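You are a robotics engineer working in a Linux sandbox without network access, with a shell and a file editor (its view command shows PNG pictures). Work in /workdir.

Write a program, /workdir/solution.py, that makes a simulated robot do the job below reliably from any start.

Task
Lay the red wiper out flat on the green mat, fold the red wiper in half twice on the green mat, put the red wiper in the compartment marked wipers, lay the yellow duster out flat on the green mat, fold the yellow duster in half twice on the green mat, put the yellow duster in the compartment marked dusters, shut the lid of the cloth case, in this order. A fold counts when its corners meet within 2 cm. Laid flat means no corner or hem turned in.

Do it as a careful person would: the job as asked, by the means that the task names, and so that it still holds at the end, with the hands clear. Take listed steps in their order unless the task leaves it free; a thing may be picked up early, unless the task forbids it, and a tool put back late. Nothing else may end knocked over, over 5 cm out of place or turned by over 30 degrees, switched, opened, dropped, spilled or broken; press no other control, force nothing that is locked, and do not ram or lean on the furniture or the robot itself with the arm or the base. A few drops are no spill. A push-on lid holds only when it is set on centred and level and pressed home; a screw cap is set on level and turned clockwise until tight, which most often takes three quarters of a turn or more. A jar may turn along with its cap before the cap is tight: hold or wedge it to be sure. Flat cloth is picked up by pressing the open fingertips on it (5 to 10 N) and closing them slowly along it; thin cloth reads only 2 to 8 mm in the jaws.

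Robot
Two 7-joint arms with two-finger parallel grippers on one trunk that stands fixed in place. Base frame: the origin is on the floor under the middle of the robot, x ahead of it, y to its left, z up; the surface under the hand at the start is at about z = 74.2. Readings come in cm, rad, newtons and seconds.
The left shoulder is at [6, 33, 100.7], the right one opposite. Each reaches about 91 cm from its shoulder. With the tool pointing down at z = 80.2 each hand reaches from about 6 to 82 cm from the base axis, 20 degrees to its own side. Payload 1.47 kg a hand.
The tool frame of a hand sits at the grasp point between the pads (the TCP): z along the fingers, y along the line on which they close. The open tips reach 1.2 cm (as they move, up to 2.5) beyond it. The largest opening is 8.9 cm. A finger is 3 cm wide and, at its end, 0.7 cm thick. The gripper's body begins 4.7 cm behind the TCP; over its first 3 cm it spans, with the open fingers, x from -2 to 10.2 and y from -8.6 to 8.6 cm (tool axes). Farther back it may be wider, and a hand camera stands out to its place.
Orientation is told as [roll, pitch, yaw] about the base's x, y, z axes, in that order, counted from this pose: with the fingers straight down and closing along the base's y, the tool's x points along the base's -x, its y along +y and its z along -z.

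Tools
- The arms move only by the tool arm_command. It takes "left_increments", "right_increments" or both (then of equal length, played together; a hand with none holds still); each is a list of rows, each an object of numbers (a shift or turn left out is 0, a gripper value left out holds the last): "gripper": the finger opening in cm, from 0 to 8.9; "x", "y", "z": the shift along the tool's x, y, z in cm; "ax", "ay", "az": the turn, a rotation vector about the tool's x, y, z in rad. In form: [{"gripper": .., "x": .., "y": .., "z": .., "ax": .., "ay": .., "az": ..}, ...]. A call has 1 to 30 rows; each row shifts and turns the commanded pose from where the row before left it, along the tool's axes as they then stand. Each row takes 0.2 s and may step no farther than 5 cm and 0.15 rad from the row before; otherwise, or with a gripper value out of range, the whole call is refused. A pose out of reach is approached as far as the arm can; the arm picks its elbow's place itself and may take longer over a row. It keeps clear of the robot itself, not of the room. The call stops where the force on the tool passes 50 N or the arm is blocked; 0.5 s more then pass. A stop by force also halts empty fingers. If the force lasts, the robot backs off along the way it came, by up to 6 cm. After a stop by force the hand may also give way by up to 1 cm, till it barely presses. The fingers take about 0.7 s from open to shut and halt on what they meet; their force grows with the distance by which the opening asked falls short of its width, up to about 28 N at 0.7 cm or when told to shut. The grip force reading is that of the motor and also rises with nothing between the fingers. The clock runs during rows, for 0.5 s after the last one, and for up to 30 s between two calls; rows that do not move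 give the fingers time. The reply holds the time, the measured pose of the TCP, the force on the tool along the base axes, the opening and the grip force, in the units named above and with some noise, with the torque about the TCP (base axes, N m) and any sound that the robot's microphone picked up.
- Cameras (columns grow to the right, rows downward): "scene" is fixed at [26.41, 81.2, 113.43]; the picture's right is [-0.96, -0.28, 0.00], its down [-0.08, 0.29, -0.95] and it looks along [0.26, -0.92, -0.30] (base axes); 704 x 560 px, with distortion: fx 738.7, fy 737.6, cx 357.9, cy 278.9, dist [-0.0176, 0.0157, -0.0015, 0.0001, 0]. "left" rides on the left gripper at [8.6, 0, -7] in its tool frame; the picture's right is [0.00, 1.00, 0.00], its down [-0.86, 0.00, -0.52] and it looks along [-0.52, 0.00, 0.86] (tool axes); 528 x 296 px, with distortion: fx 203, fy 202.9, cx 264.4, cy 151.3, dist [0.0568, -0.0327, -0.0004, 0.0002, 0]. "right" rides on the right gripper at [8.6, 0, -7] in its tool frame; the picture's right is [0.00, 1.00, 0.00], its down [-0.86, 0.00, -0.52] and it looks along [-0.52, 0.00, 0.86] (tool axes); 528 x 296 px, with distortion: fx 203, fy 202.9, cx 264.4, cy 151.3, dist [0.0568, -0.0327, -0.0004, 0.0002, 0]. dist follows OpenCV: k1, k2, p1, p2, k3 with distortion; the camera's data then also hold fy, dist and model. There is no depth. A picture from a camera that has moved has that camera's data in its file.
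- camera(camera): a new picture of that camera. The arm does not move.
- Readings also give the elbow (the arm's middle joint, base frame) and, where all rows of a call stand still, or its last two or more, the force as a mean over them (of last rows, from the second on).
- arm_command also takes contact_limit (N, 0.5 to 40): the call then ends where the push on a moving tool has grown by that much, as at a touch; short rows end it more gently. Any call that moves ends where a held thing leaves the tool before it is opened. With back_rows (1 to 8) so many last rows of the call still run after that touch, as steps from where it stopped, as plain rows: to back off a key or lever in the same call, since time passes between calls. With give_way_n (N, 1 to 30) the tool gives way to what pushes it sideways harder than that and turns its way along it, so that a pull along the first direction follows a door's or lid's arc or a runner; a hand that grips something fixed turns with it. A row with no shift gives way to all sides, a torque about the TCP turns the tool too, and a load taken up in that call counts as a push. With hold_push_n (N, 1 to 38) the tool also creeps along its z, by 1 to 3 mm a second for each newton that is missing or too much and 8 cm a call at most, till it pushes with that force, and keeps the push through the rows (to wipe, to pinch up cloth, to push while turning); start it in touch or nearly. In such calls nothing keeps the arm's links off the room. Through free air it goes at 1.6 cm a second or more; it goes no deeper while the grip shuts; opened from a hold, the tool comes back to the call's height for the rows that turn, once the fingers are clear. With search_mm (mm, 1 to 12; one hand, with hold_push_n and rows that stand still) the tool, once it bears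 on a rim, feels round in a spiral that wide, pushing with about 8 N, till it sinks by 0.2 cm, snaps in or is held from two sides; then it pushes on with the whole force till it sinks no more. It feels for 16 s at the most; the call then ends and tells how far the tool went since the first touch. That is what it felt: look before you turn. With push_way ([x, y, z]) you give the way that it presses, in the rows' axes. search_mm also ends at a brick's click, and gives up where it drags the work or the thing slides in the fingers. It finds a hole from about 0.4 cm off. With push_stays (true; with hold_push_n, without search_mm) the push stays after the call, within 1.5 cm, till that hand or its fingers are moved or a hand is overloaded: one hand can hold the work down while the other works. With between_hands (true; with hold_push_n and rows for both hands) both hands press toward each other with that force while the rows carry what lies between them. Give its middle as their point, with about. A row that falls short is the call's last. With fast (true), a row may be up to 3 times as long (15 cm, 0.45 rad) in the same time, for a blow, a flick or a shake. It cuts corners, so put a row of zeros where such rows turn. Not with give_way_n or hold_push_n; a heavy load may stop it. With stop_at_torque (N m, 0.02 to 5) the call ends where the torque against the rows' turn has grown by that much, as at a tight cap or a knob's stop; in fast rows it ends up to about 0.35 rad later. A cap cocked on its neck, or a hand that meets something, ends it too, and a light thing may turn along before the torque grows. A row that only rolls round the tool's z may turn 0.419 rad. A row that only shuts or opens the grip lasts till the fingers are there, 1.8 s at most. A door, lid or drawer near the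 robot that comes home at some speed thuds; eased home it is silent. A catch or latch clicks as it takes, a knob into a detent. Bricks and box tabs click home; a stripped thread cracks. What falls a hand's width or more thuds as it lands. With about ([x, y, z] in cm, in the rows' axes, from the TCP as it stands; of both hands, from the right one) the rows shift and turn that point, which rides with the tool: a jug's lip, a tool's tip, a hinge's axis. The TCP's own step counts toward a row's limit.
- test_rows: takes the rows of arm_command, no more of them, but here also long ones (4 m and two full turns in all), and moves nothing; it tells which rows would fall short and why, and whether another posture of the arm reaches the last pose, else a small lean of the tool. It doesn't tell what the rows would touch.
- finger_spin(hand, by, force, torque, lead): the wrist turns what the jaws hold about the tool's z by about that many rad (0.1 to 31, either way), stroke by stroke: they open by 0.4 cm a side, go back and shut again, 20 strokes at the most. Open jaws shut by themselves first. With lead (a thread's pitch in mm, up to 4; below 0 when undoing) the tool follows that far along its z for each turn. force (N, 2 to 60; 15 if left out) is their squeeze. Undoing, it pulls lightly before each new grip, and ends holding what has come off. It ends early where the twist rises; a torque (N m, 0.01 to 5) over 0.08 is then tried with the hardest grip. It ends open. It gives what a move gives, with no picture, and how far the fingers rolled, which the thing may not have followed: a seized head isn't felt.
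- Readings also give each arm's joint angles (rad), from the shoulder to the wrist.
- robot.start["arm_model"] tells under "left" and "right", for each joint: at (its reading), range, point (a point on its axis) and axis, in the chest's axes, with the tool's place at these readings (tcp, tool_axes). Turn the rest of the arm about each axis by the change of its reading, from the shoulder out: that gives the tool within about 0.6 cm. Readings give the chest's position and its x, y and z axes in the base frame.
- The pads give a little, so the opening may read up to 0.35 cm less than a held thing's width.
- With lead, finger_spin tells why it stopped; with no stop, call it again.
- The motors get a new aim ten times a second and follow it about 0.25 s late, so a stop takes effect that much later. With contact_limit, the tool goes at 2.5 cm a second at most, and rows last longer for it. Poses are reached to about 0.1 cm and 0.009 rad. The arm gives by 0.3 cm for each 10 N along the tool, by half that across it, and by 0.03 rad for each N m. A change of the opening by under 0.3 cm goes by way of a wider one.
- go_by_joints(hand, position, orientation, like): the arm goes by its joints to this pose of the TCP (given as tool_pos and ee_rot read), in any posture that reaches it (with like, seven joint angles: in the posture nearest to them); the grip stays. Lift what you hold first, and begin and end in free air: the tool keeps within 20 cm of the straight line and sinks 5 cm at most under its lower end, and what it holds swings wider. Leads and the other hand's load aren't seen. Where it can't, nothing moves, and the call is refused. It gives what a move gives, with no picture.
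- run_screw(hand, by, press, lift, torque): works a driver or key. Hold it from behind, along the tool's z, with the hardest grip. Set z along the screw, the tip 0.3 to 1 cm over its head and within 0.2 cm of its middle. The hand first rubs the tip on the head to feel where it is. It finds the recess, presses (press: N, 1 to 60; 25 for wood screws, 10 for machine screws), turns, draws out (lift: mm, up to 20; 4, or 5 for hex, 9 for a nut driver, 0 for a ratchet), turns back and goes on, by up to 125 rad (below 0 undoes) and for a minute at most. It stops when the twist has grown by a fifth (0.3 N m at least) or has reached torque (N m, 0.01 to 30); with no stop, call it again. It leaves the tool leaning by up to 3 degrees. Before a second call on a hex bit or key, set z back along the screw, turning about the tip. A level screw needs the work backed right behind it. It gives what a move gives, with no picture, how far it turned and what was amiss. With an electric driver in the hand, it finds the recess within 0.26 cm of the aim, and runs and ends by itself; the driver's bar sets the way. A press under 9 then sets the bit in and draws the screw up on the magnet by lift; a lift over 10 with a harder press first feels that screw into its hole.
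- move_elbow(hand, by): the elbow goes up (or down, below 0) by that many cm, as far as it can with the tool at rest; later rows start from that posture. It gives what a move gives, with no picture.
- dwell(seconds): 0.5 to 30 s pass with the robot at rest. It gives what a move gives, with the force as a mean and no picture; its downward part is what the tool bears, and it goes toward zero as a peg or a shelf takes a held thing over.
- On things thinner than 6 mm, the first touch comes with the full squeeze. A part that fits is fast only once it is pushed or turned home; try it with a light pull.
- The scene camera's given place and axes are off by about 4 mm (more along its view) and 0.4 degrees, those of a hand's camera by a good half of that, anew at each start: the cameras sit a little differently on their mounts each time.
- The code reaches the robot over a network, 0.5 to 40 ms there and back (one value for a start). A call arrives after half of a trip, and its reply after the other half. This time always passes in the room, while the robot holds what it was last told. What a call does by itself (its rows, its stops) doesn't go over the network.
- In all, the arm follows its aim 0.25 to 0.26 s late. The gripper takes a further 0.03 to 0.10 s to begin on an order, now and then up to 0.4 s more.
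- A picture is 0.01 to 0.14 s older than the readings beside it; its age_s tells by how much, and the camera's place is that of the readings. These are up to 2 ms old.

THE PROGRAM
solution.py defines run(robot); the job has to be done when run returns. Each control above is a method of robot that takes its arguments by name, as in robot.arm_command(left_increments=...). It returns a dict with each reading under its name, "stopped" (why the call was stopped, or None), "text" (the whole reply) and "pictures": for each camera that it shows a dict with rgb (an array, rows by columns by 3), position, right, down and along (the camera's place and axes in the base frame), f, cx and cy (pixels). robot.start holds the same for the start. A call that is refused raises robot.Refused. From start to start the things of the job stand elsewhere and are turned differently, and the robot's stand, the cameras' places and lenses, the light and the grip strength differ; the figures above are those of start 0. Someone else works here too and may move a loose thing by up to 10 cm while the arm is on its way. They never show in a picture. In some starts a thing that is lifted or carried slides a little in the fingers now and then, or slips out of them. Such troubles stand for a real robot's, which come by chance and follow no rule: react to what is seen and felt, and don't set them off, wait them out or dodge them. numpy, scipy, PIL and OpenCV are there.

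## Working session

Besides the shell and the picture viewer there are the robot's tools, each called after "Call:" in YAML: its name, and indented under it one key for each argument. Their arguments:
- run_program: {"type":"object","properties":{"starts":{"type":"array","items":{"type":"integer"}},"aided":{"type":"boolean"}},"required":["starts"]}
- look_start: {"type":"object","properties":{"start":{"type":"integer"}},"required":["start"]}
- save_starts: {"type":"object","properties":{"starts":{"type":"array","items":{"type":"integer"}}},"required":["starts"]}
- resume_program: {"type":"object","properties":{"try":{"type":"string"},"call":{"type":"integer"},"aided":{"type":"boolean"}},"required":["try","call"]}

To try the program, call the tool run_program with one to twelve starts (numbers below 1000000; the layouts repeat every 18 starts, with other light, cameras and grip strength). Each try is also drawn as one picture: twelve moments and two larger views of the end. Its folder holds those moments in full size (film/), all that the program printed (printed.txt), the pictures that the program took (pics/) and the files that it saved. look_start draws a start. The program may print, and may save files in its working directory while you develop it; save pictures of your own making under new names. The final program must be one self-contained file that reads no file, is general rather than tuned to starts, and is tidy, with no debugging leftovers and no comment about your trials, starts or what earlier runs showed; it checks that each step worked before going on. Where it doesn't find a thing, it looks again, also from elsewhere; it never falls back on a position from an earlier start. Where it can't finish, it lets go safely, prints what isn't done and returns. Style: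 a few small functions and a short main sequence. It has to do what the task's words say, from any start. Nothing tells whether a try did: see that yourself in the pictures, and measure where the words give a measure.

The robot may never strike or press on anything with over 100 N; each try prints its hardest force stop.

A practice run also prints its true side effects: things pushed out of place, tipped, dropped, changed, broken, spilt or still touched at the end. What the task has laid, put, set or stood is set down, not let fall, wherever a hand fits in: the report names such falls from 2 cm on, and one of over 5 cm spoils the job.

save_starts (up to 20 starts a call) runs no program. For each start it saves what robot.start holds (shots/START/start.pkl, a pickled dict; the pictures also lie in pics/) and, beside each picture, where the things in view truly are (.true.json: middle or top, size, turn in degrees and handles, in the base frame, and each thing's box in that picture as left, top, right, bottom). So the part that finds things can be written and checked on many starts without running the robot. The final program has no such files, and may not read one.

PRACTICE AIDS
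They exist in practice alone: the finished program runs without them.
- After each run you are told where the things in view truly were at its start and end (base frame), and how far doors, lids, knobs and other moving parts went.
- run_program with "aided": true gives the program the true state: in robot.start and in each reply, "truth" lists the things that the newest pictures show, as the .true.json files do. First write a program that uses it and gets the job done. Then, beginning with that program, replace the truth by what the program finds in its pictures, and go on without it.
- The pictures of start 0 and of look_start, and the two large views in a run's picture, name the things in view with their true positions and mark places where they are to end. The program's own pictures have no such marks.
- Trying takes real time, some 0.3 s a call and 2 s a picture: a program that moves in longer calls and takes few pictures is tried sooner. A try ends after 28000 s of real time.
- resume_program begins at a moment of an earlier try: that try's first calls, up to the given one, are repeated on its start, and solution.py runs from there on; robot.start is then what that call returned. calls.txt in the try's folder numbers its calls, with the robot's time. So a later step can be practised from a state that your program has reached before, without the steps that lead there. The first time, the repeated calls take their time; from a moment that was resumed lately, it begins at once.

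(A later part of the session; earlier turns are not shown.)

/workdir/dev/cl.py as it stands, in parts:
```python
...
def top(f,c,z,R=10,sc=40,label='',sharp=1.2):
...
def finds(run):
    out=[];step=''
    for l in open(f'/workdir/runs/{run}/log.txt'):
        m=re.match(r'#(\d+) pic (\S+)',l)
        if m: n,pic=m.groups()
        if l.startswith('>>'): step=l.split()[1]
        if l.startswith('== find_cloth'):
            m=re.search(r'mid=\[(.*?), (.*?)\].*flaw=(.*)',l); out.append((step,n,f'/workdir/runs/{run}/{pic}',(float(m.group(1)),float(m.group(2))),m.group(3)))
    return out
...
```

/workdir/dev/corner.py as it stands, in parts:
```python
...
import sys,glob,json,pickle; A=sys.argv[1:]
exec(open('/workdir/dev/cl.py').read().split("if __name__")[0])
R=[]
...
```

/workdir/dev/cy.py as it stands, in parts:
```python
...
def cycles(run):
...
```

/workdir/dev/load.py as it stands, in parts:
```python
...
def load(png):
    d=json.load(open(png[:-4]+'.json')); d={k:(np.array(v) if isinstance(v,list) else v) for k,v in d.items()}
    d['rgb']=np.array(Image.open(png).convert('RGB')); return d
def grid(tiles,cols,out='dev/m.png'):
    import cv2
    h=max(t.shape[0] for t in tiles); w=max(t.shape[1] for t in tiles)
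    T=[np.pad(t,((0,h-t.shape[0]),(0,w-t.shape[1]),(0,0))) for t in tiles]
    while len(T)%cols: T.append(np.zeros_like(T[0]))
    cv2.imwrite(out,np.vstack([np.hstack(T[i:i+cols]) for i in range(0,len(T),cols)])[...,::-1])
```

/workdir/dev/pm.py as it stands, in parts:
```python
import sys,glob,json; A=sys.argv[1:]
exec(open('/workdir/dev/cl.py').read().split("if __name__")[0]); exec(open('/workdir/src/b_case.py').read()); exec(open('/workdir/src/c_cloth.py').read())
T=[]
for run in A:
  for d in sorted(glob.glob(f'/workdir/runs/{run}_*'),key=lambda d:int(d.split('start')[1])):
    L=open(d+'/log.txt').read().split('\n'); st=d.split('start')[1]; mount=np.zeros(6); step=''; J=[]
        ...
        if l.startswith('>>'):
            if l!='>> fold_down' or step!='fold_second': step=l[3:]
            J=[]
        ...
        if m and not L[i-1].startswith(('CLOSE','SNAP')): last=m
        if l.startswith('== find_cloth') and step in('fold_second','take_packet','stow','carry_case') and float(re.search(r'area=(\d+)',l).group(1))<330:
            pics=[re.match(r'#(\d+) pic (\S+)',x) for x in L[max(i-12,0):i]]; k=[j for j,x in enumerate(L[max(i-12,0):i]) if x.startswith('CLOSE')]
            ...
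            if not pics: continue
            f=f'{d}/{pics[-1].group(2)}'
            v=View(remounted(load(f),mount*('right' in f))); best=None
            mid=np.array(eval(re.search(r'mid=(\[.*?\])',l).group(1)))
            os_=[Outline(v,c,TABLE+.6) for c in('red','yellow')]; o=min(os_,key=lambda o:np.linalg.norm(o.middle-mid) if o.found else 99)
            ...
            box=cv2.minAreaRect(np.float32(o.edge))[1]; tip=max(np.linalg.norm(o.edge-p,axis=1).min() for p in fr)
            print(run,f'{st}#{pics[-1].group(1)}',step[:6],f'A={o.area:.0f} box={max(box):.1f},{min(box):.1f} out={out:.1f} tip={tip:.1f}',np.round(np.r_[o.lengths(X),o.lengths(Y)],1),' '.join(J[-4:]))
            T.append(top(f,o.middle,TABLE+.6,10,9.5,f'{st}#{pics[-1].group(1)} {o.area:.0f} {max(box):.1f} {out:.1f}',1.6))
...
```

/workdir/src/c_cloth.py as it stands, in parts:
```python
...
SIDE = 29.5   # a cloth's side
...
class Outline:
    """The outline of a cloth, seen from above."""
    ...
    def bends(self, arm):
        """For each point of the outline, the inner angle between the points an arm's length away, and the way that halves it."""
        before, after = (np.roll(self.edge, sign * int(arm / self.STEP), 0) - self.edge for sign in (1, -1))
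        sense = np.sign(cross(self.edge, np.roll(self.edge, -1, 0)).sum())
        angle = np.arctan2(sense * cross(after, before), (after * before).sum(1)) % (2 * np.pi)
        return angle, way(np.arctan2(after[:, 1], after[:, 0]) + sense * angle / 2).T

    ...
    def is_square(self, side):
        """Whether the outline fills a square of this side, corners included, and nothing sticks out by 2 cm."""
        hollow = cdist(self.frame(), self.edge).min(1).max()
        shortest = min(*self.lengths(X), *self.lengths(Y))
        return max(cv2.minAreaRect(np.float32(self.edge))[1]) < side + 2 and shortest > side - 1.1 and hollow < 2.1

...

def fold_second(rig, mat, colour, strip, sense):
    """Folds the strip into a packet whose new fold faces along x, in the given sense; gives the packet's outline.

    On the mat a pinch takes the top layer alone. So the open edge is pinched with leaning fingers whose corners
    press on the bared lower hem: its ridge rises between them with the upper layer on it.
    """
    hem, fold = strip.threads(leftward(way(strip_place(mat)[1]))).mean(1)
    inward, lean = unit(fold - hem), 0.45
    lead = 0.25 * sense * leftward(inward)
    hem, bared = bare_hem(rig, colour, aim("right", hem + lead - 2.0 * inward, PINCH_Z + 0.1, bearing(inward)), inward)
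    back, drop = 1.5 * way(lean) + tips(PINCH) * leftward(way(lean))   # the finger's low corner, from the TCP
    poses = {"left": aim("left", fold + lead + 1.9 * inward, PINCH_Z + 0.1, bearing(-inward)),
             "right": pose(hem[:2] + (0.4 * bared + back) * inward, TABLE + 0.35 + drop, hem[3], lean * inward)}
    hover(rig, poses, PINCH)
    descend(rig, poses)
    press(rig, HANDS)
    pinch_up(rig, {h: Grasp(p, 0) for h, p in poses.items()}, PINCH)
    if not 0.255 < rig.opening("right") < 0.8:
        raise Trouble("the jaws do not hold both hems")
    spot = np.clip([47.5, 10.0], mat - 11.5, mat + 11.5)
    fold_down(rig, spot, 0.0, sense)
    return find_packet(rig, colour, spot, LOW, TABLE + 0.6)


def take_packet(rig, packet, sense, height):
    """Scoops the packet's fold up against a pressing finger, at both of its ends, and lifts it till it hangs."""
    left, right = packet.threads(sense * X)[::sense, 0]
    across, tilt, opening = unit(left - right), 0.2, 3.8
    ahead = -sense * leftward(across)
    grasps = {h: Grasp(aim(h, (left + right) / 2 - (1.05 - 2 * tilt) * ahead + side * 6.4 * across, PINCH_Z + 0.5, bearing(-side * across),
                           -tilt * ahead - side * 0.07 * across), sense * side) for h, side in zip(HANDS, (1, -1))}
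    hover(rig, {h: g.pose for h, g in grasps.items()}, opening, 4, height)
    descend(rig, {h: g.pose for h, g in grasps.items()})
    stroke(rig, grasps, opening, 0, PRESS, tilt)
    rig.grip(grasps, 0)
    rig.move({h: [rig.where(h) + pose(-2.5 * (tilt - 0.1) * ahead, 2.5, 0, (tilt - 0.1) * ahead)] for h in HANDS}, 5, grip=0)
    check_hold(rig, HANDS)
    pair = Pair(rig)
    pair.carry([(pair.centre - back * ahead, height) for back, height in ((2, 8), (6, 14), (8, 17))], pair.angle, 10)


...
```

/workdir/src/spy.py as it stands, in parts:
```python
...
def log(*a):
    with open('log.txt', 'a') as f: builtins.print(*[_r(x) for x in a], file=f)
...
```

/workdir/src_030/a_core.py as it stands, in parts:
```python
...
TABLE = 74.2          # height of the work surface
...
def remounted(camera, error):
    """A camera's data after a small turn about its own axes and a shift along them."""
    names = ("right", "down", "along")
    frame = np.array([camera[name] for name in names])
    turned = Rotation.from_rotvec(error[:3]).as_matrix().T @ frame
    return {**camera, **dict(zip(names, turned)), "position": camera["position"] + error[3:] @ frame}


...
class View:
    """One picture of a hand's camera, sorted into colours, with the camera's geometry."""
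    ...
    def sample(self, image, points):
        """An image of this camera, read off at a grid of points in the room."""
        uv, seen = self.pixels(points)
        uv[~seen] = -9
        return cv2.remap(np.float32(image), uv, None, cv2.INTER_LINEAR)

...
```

View /workdir/dev/m.png

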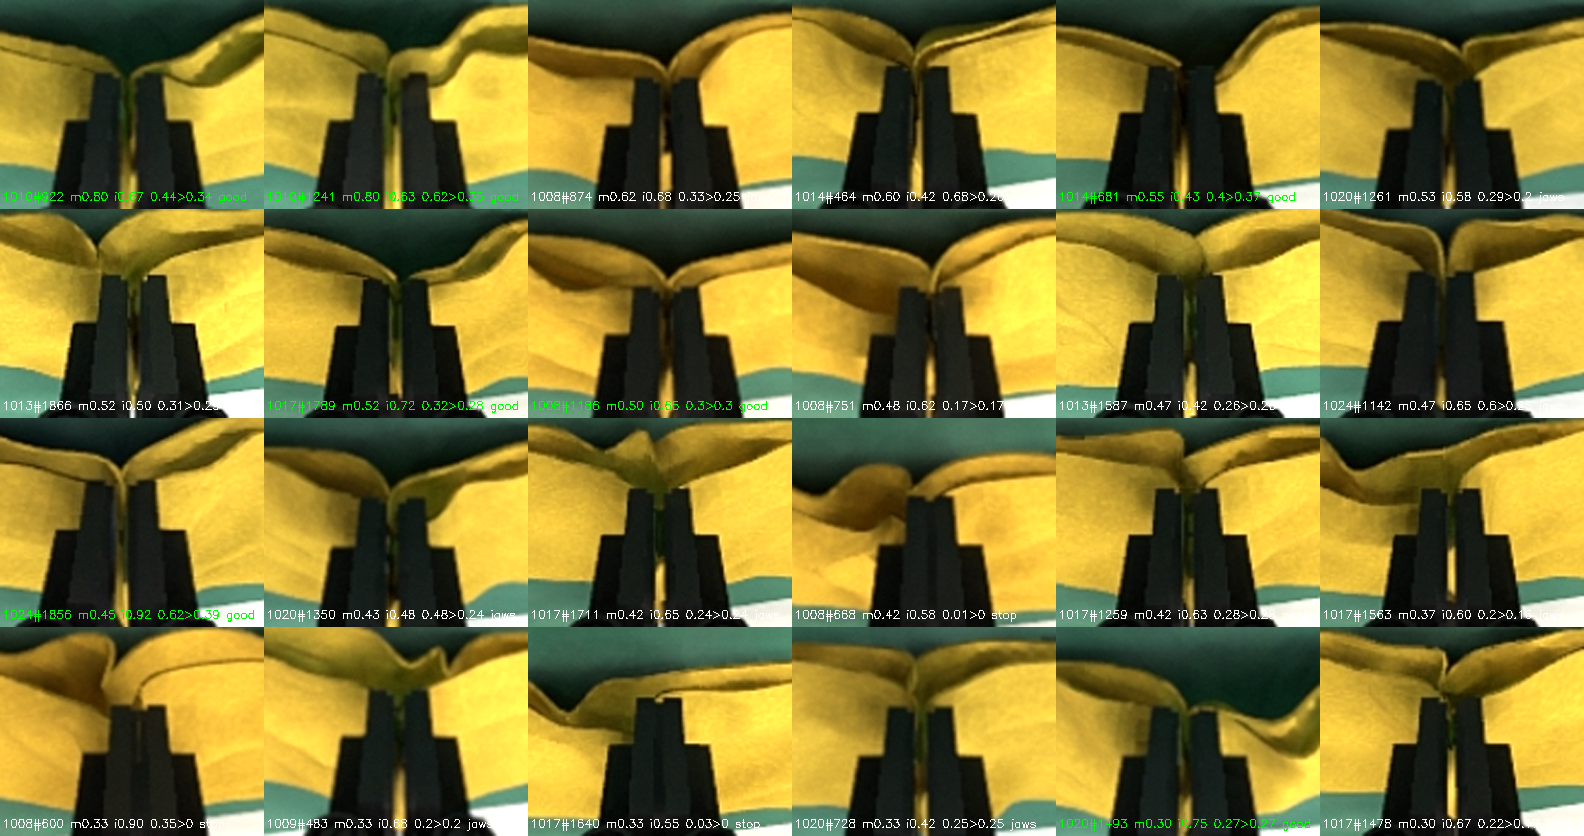

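```bash
cd /workdir; cat > dev/acc.py <<'E'
# acc.py RUN what: accepted cycles (those that ended put_away). what = P0 (on the mat) P2 (in case) C0 C-1
import sys; B=sys.argv[1:]; sys.argv=['x']
exec(open('/workdir/dev/cy.py').read().split("if __name__=='__main__':\n    S=")[0])
S=cycles(B[0]); acc=[]
for d in sorted(glob.glob(f'/workdir/runs/{B[0]}_*'),key=lambda d:int(d.split('start')[1])):
    st=d.split('start')[1]; cur=None; n=0
    for l in open(d+'/log.txt'):
        m=re.match(r'#(\d+) ',l)
        if m: n=m.group(1)
        if l.startswith('>> fold_first'): cur=f'{st}#{n}'
        if l.startswith('PRINT the') : cur=None
        if l.startswith(('>> put_away','>> shut_lid')) and cur: acc.append(cur); cur=None
T=[]
for s in S:
    if (s['id'] in acc) != (len(B)>2) and len(s['P'])>(2 if len(B)>2 and B[2]=='case' else 0):
        k=int(B[1][1:])
        if B[1][0]=='P': p,c,z=s['P'][k]; T.append(top(p,c,TABLE+(.6 if k==0 else 1.0),9.5,14,f"{s['id']} {z}",1.6))
        elif s['C']: p,c,z=s['C'][k]; T.append(top(p,c,z,4.4,30,f"{s['id']}",2.0))
grid(T,6,'/workdir/dev/m.png')
E
python3 dev/acc.py 031 P0; cp dev/m.png dev/m1.png; python3 dev/acc.py 031 P2; cp dev/m.png dev/m2.png;  python3 dev/acc.py 031 C0; cp dev/m.png dev/m3.png; python3 dev/acc.py 031 C-1
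```

```text
(no output)
```

View /workdir/dev/m1.png

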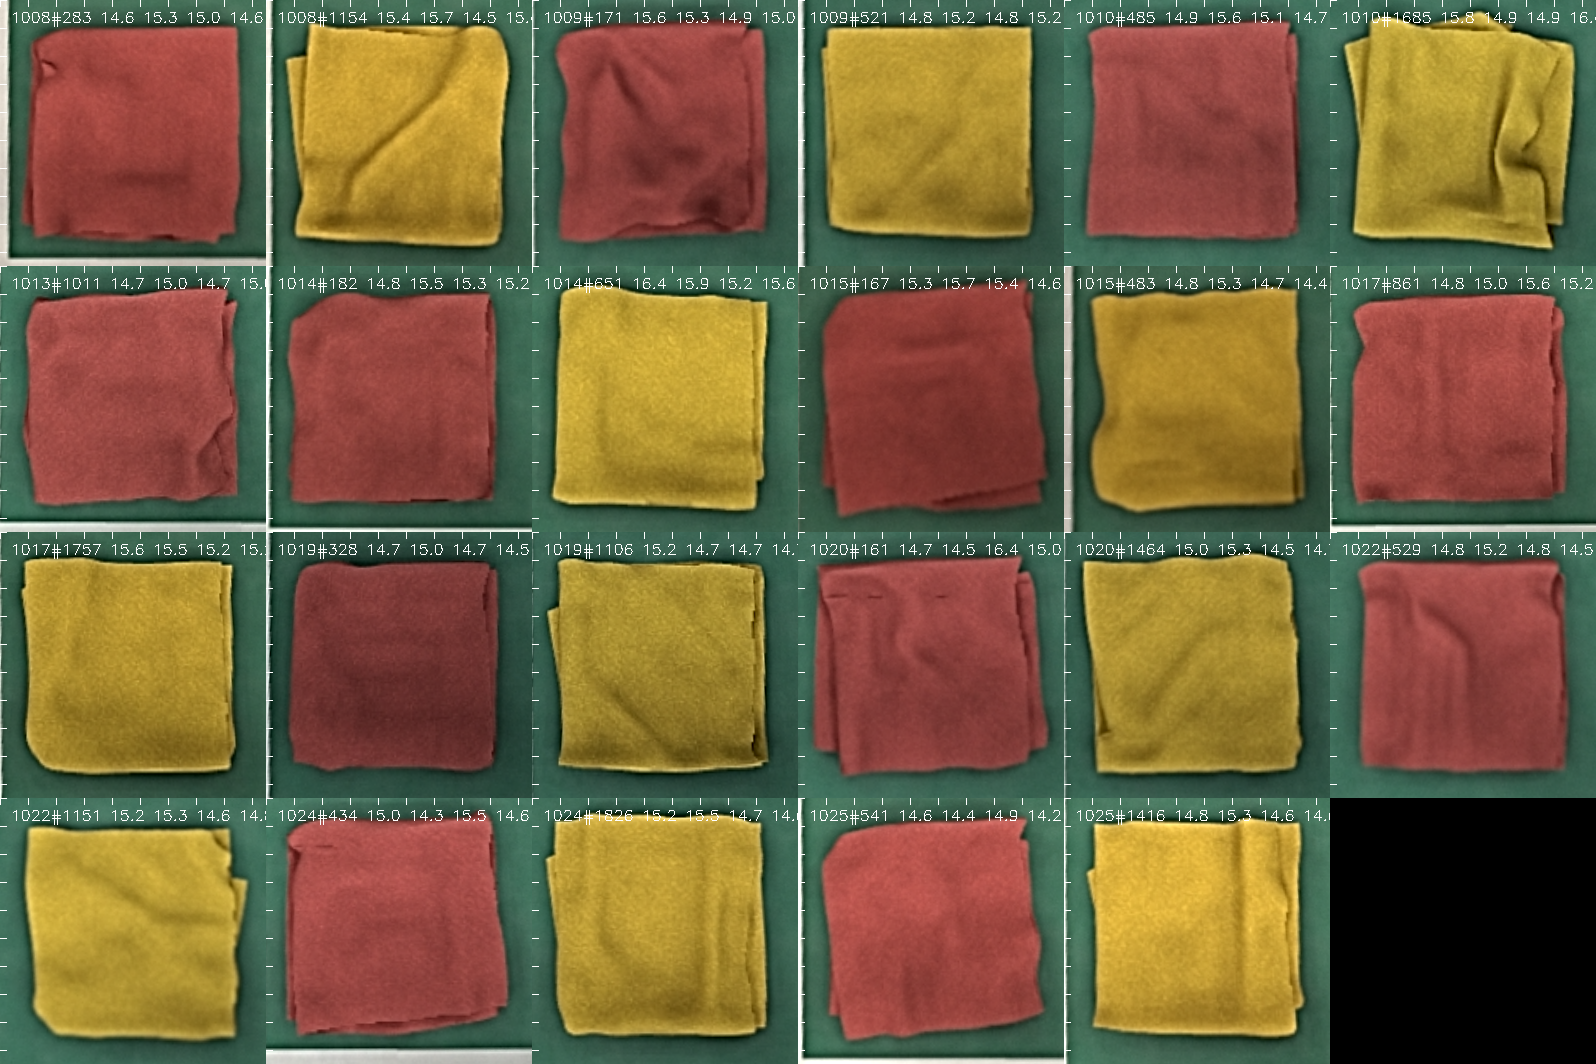

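View /workdir/dev/m2.png

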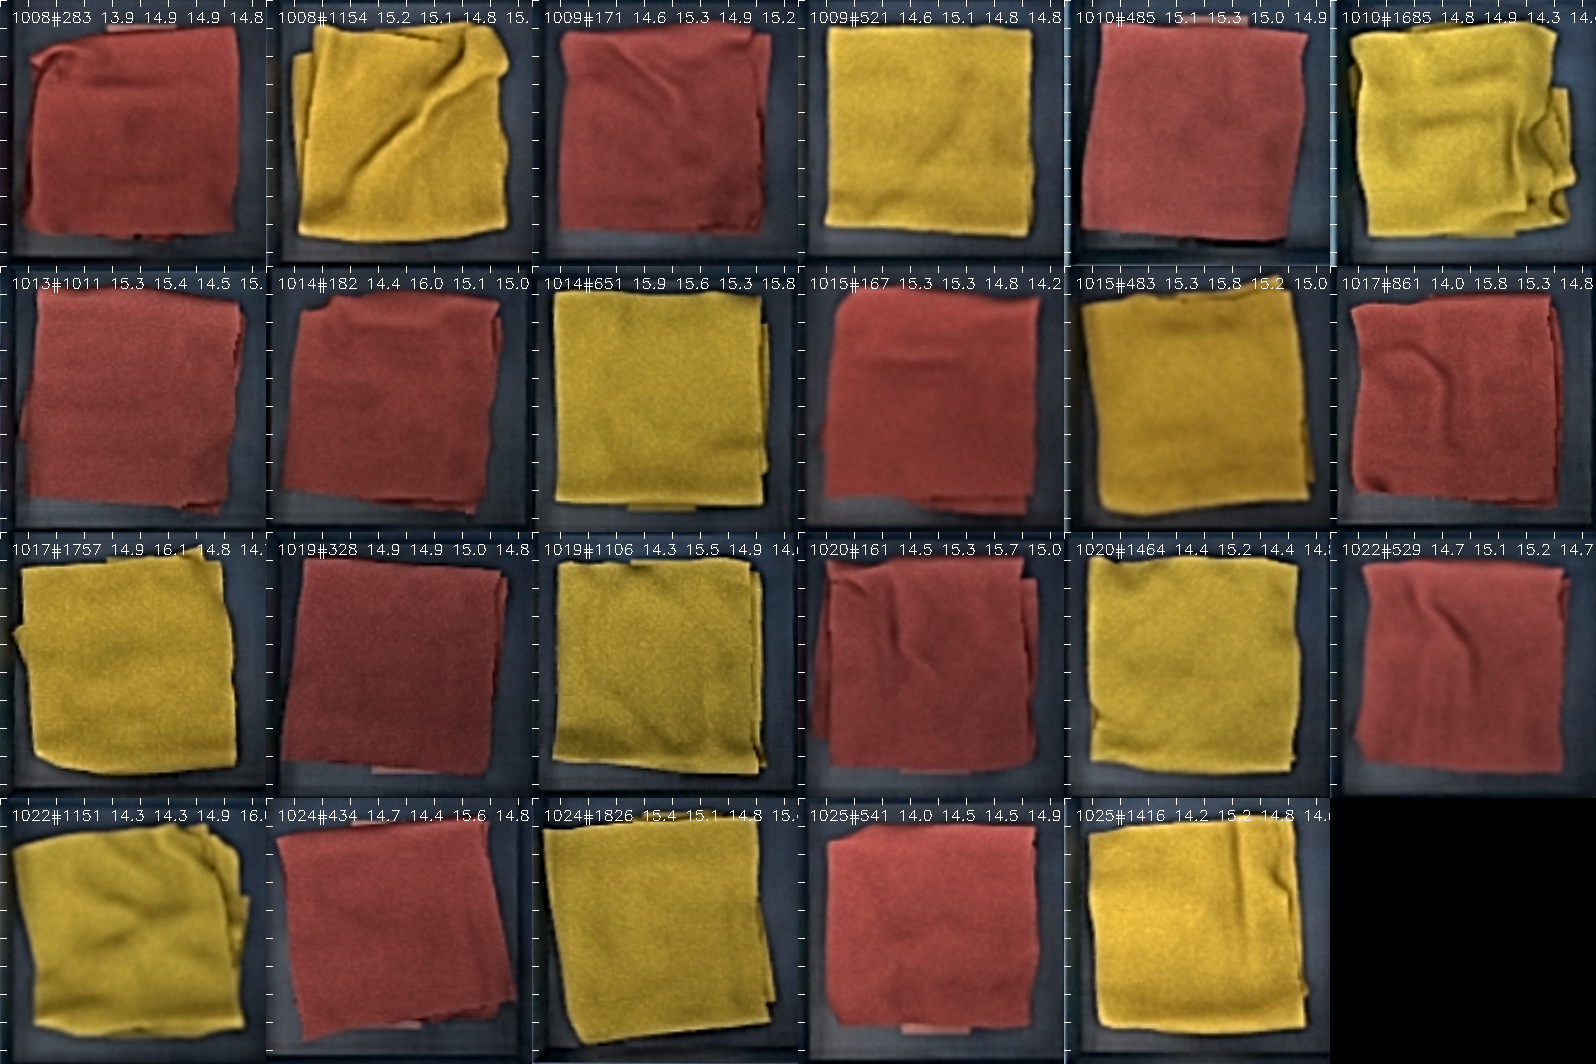

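View /workdir/dev/m3.png

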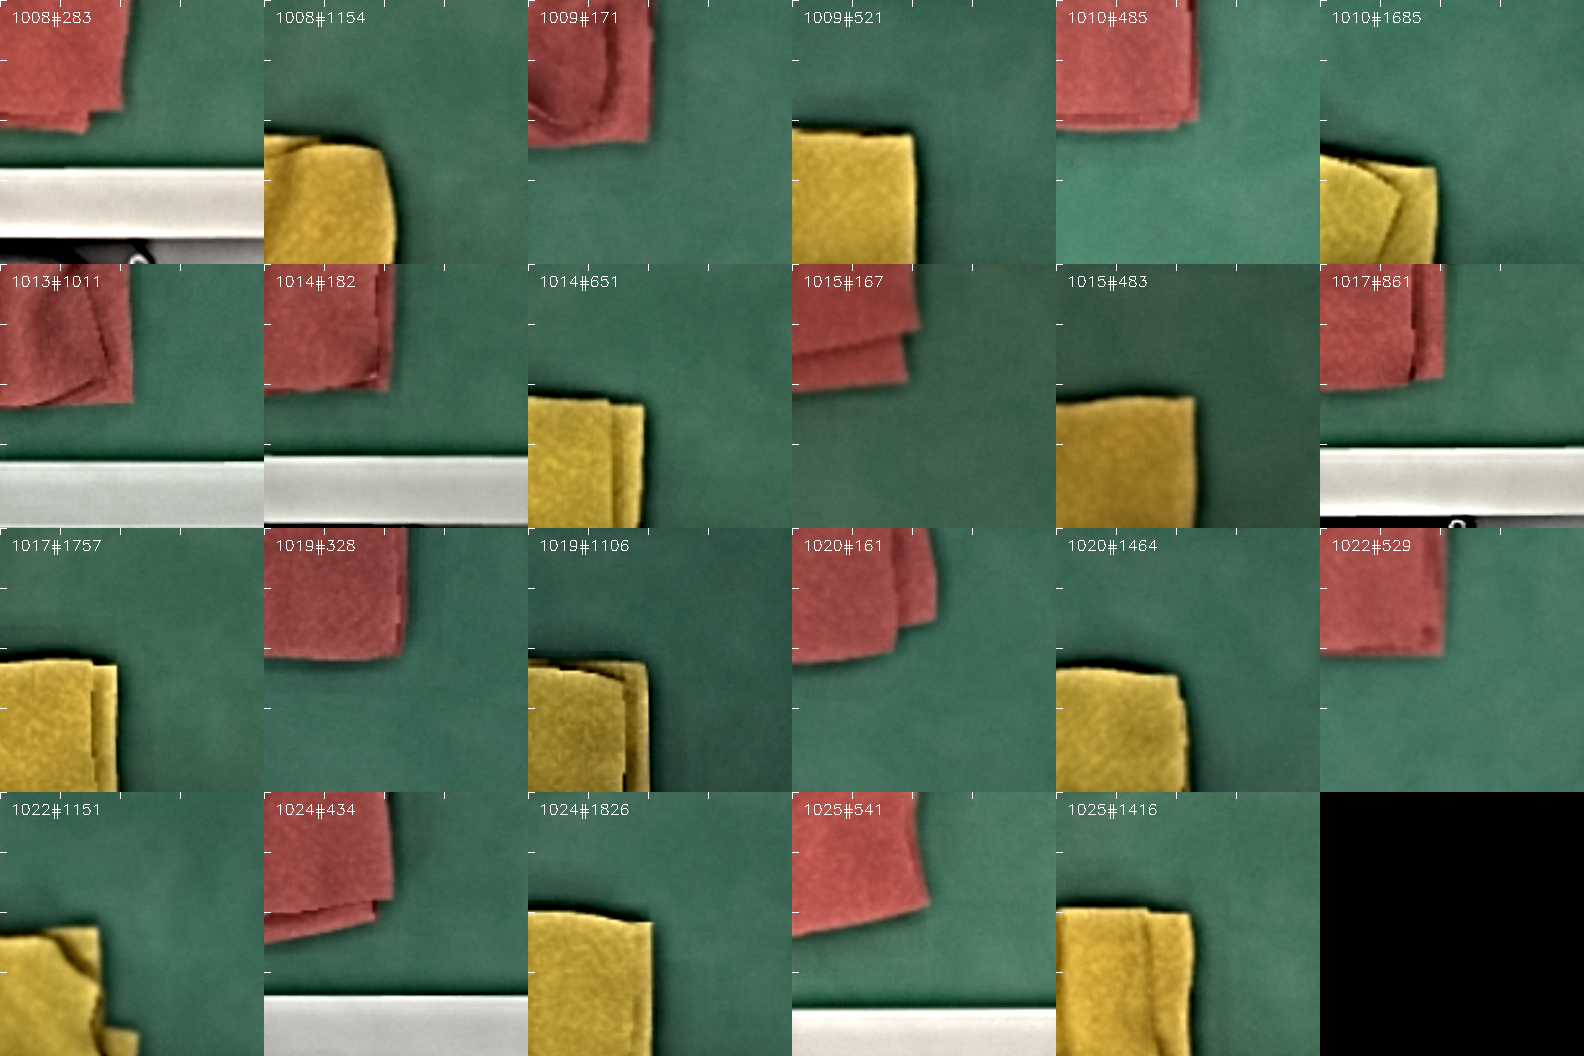

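```bash
cd /workdir; cat > dev/pm2.py <<'E'
import sys,glob,json,pickle; A=sys.argv[1:]
exec(open('/workdir/dev/cl.py').read().split("if __name__")[0]); exec(open('/workdir/src/b_case.py').read()); exec(open('/workdir/src/c_cloth.py').read())
def collect(run):
  out=[]
  for d in sorted(glob.glob(f'/workdir/runs/{run}_*'),key=lambda d:int(d.split('start')[1])):
    L=open(d+'/log.txt').read().split('\n'); st=d.split('start')[1]; mount=np.zeros(6); step=''
    for i,l in enumerate(L):
        if l.startswith('MOUNT'): mount=np.array(json.loads(re.search(r'\[.*?\]',l).group(0)))
        if l.startswith('>>') and (l!='>> fold_down' or step!='fold_second'): step=l[3:]
        if l.startswith('PRINT the'): step=''
        if l.startswith('== find_cloth') and step in('fold_second','take_packet') and float(re.search(r'area=(\d+)',l).group(1))<262:
            pics=[re.match(r'#(\d+) pic (\S+)',x) for x in L[max(i-12,0):i]]; k=[j for j,x in enumerate(L[max(i-12,0):i]) if x.startswith('CLOSE')]
            pics=[p for p in pics[:k[-1] if k else None] if p]
            if not pics: continue
            f=f'{d}/{pics[-1].group(2)}'; v=View(remounted(load(f),mount*('right' in f)))
            mid=np.array(eval(re.search(r'mid=(\[.*?\])',l).group(1))); z=TABLE+(.6 if step=='fold_second' else 1.0)
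            c,o=min([(c,Outline(v,c,z)) for c in('red','yellow')],key=lambda o:np.linalg.norm(o[1].middle-mid) if o[1].found else 99)
            if o.found: out.append((f'{st}#{pics[-1].group(1)}',step,c,o,v,f,z))
  return out
def show(v,c,z,R,sc):
    s=np.arange(R,-R,-1/sc); P=np.dstack([c[0]+s[:,None]+0*s[None],c[1]+s[None]+0*s[:,None],np.full((len(s),len(s)),z)])
    im=np.dstack([v.sample(v.camera['rgb'][...,i],P) for i in range(3)]); g=im.mean(-1,keepdims=True); return np.uint8(np.clip(im+1.6*(g-cv2.GaussianBlur(g,(0,0),sc*.4)[...,None]),0,255)).copy()
if __name__=='__main__':
    T=[]
    for id_,step,c,o,v,f,z in collect(A[0]):
        if (step=='fold_second')!=(A[1]=='mat'): continue
        box=max(cv2.minAreaRect(np.float32(o.edge))[1])
        if box>17.6: continue
        ang=o.bends(0.75)[0]; sharp=o.edge[(ang==minimum_filter1d(ang,5,mode='wrap'))&(ang<2.3)]; sense=1 if c=='red' else -1
        sp=[]
        for side in (1,-1):
            P=sharp[(((sharp-o.middle)*[-sense,side])>[-2,0]).all(1)]; sp.append(cdist(P,P).max() if len(P) else -1)
        im=show(v,o.middle,z,10,11)
        for p in sharp: cv2.circle(im,tuple(int(x) for x in ((10-(p-o.middle))*11)[::-1]),3,(255,255,255))
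        cv2.putText(im,f'{id_} {box:.1f} {sp[0]:.1f} {sp[1]:.1f}',(3,12),0,.42,(0,255,0) if o.is_square(SIDE/2) else (255,255,255)); T.append(im)
    grid(T,7,'/workdir/dev/m.png')
E
python3 dev/pm2.py 031 mat; cp dev/m.png dev/m1.png; python3 dev/pm2.py 031 case
```

```text
(no output)
```

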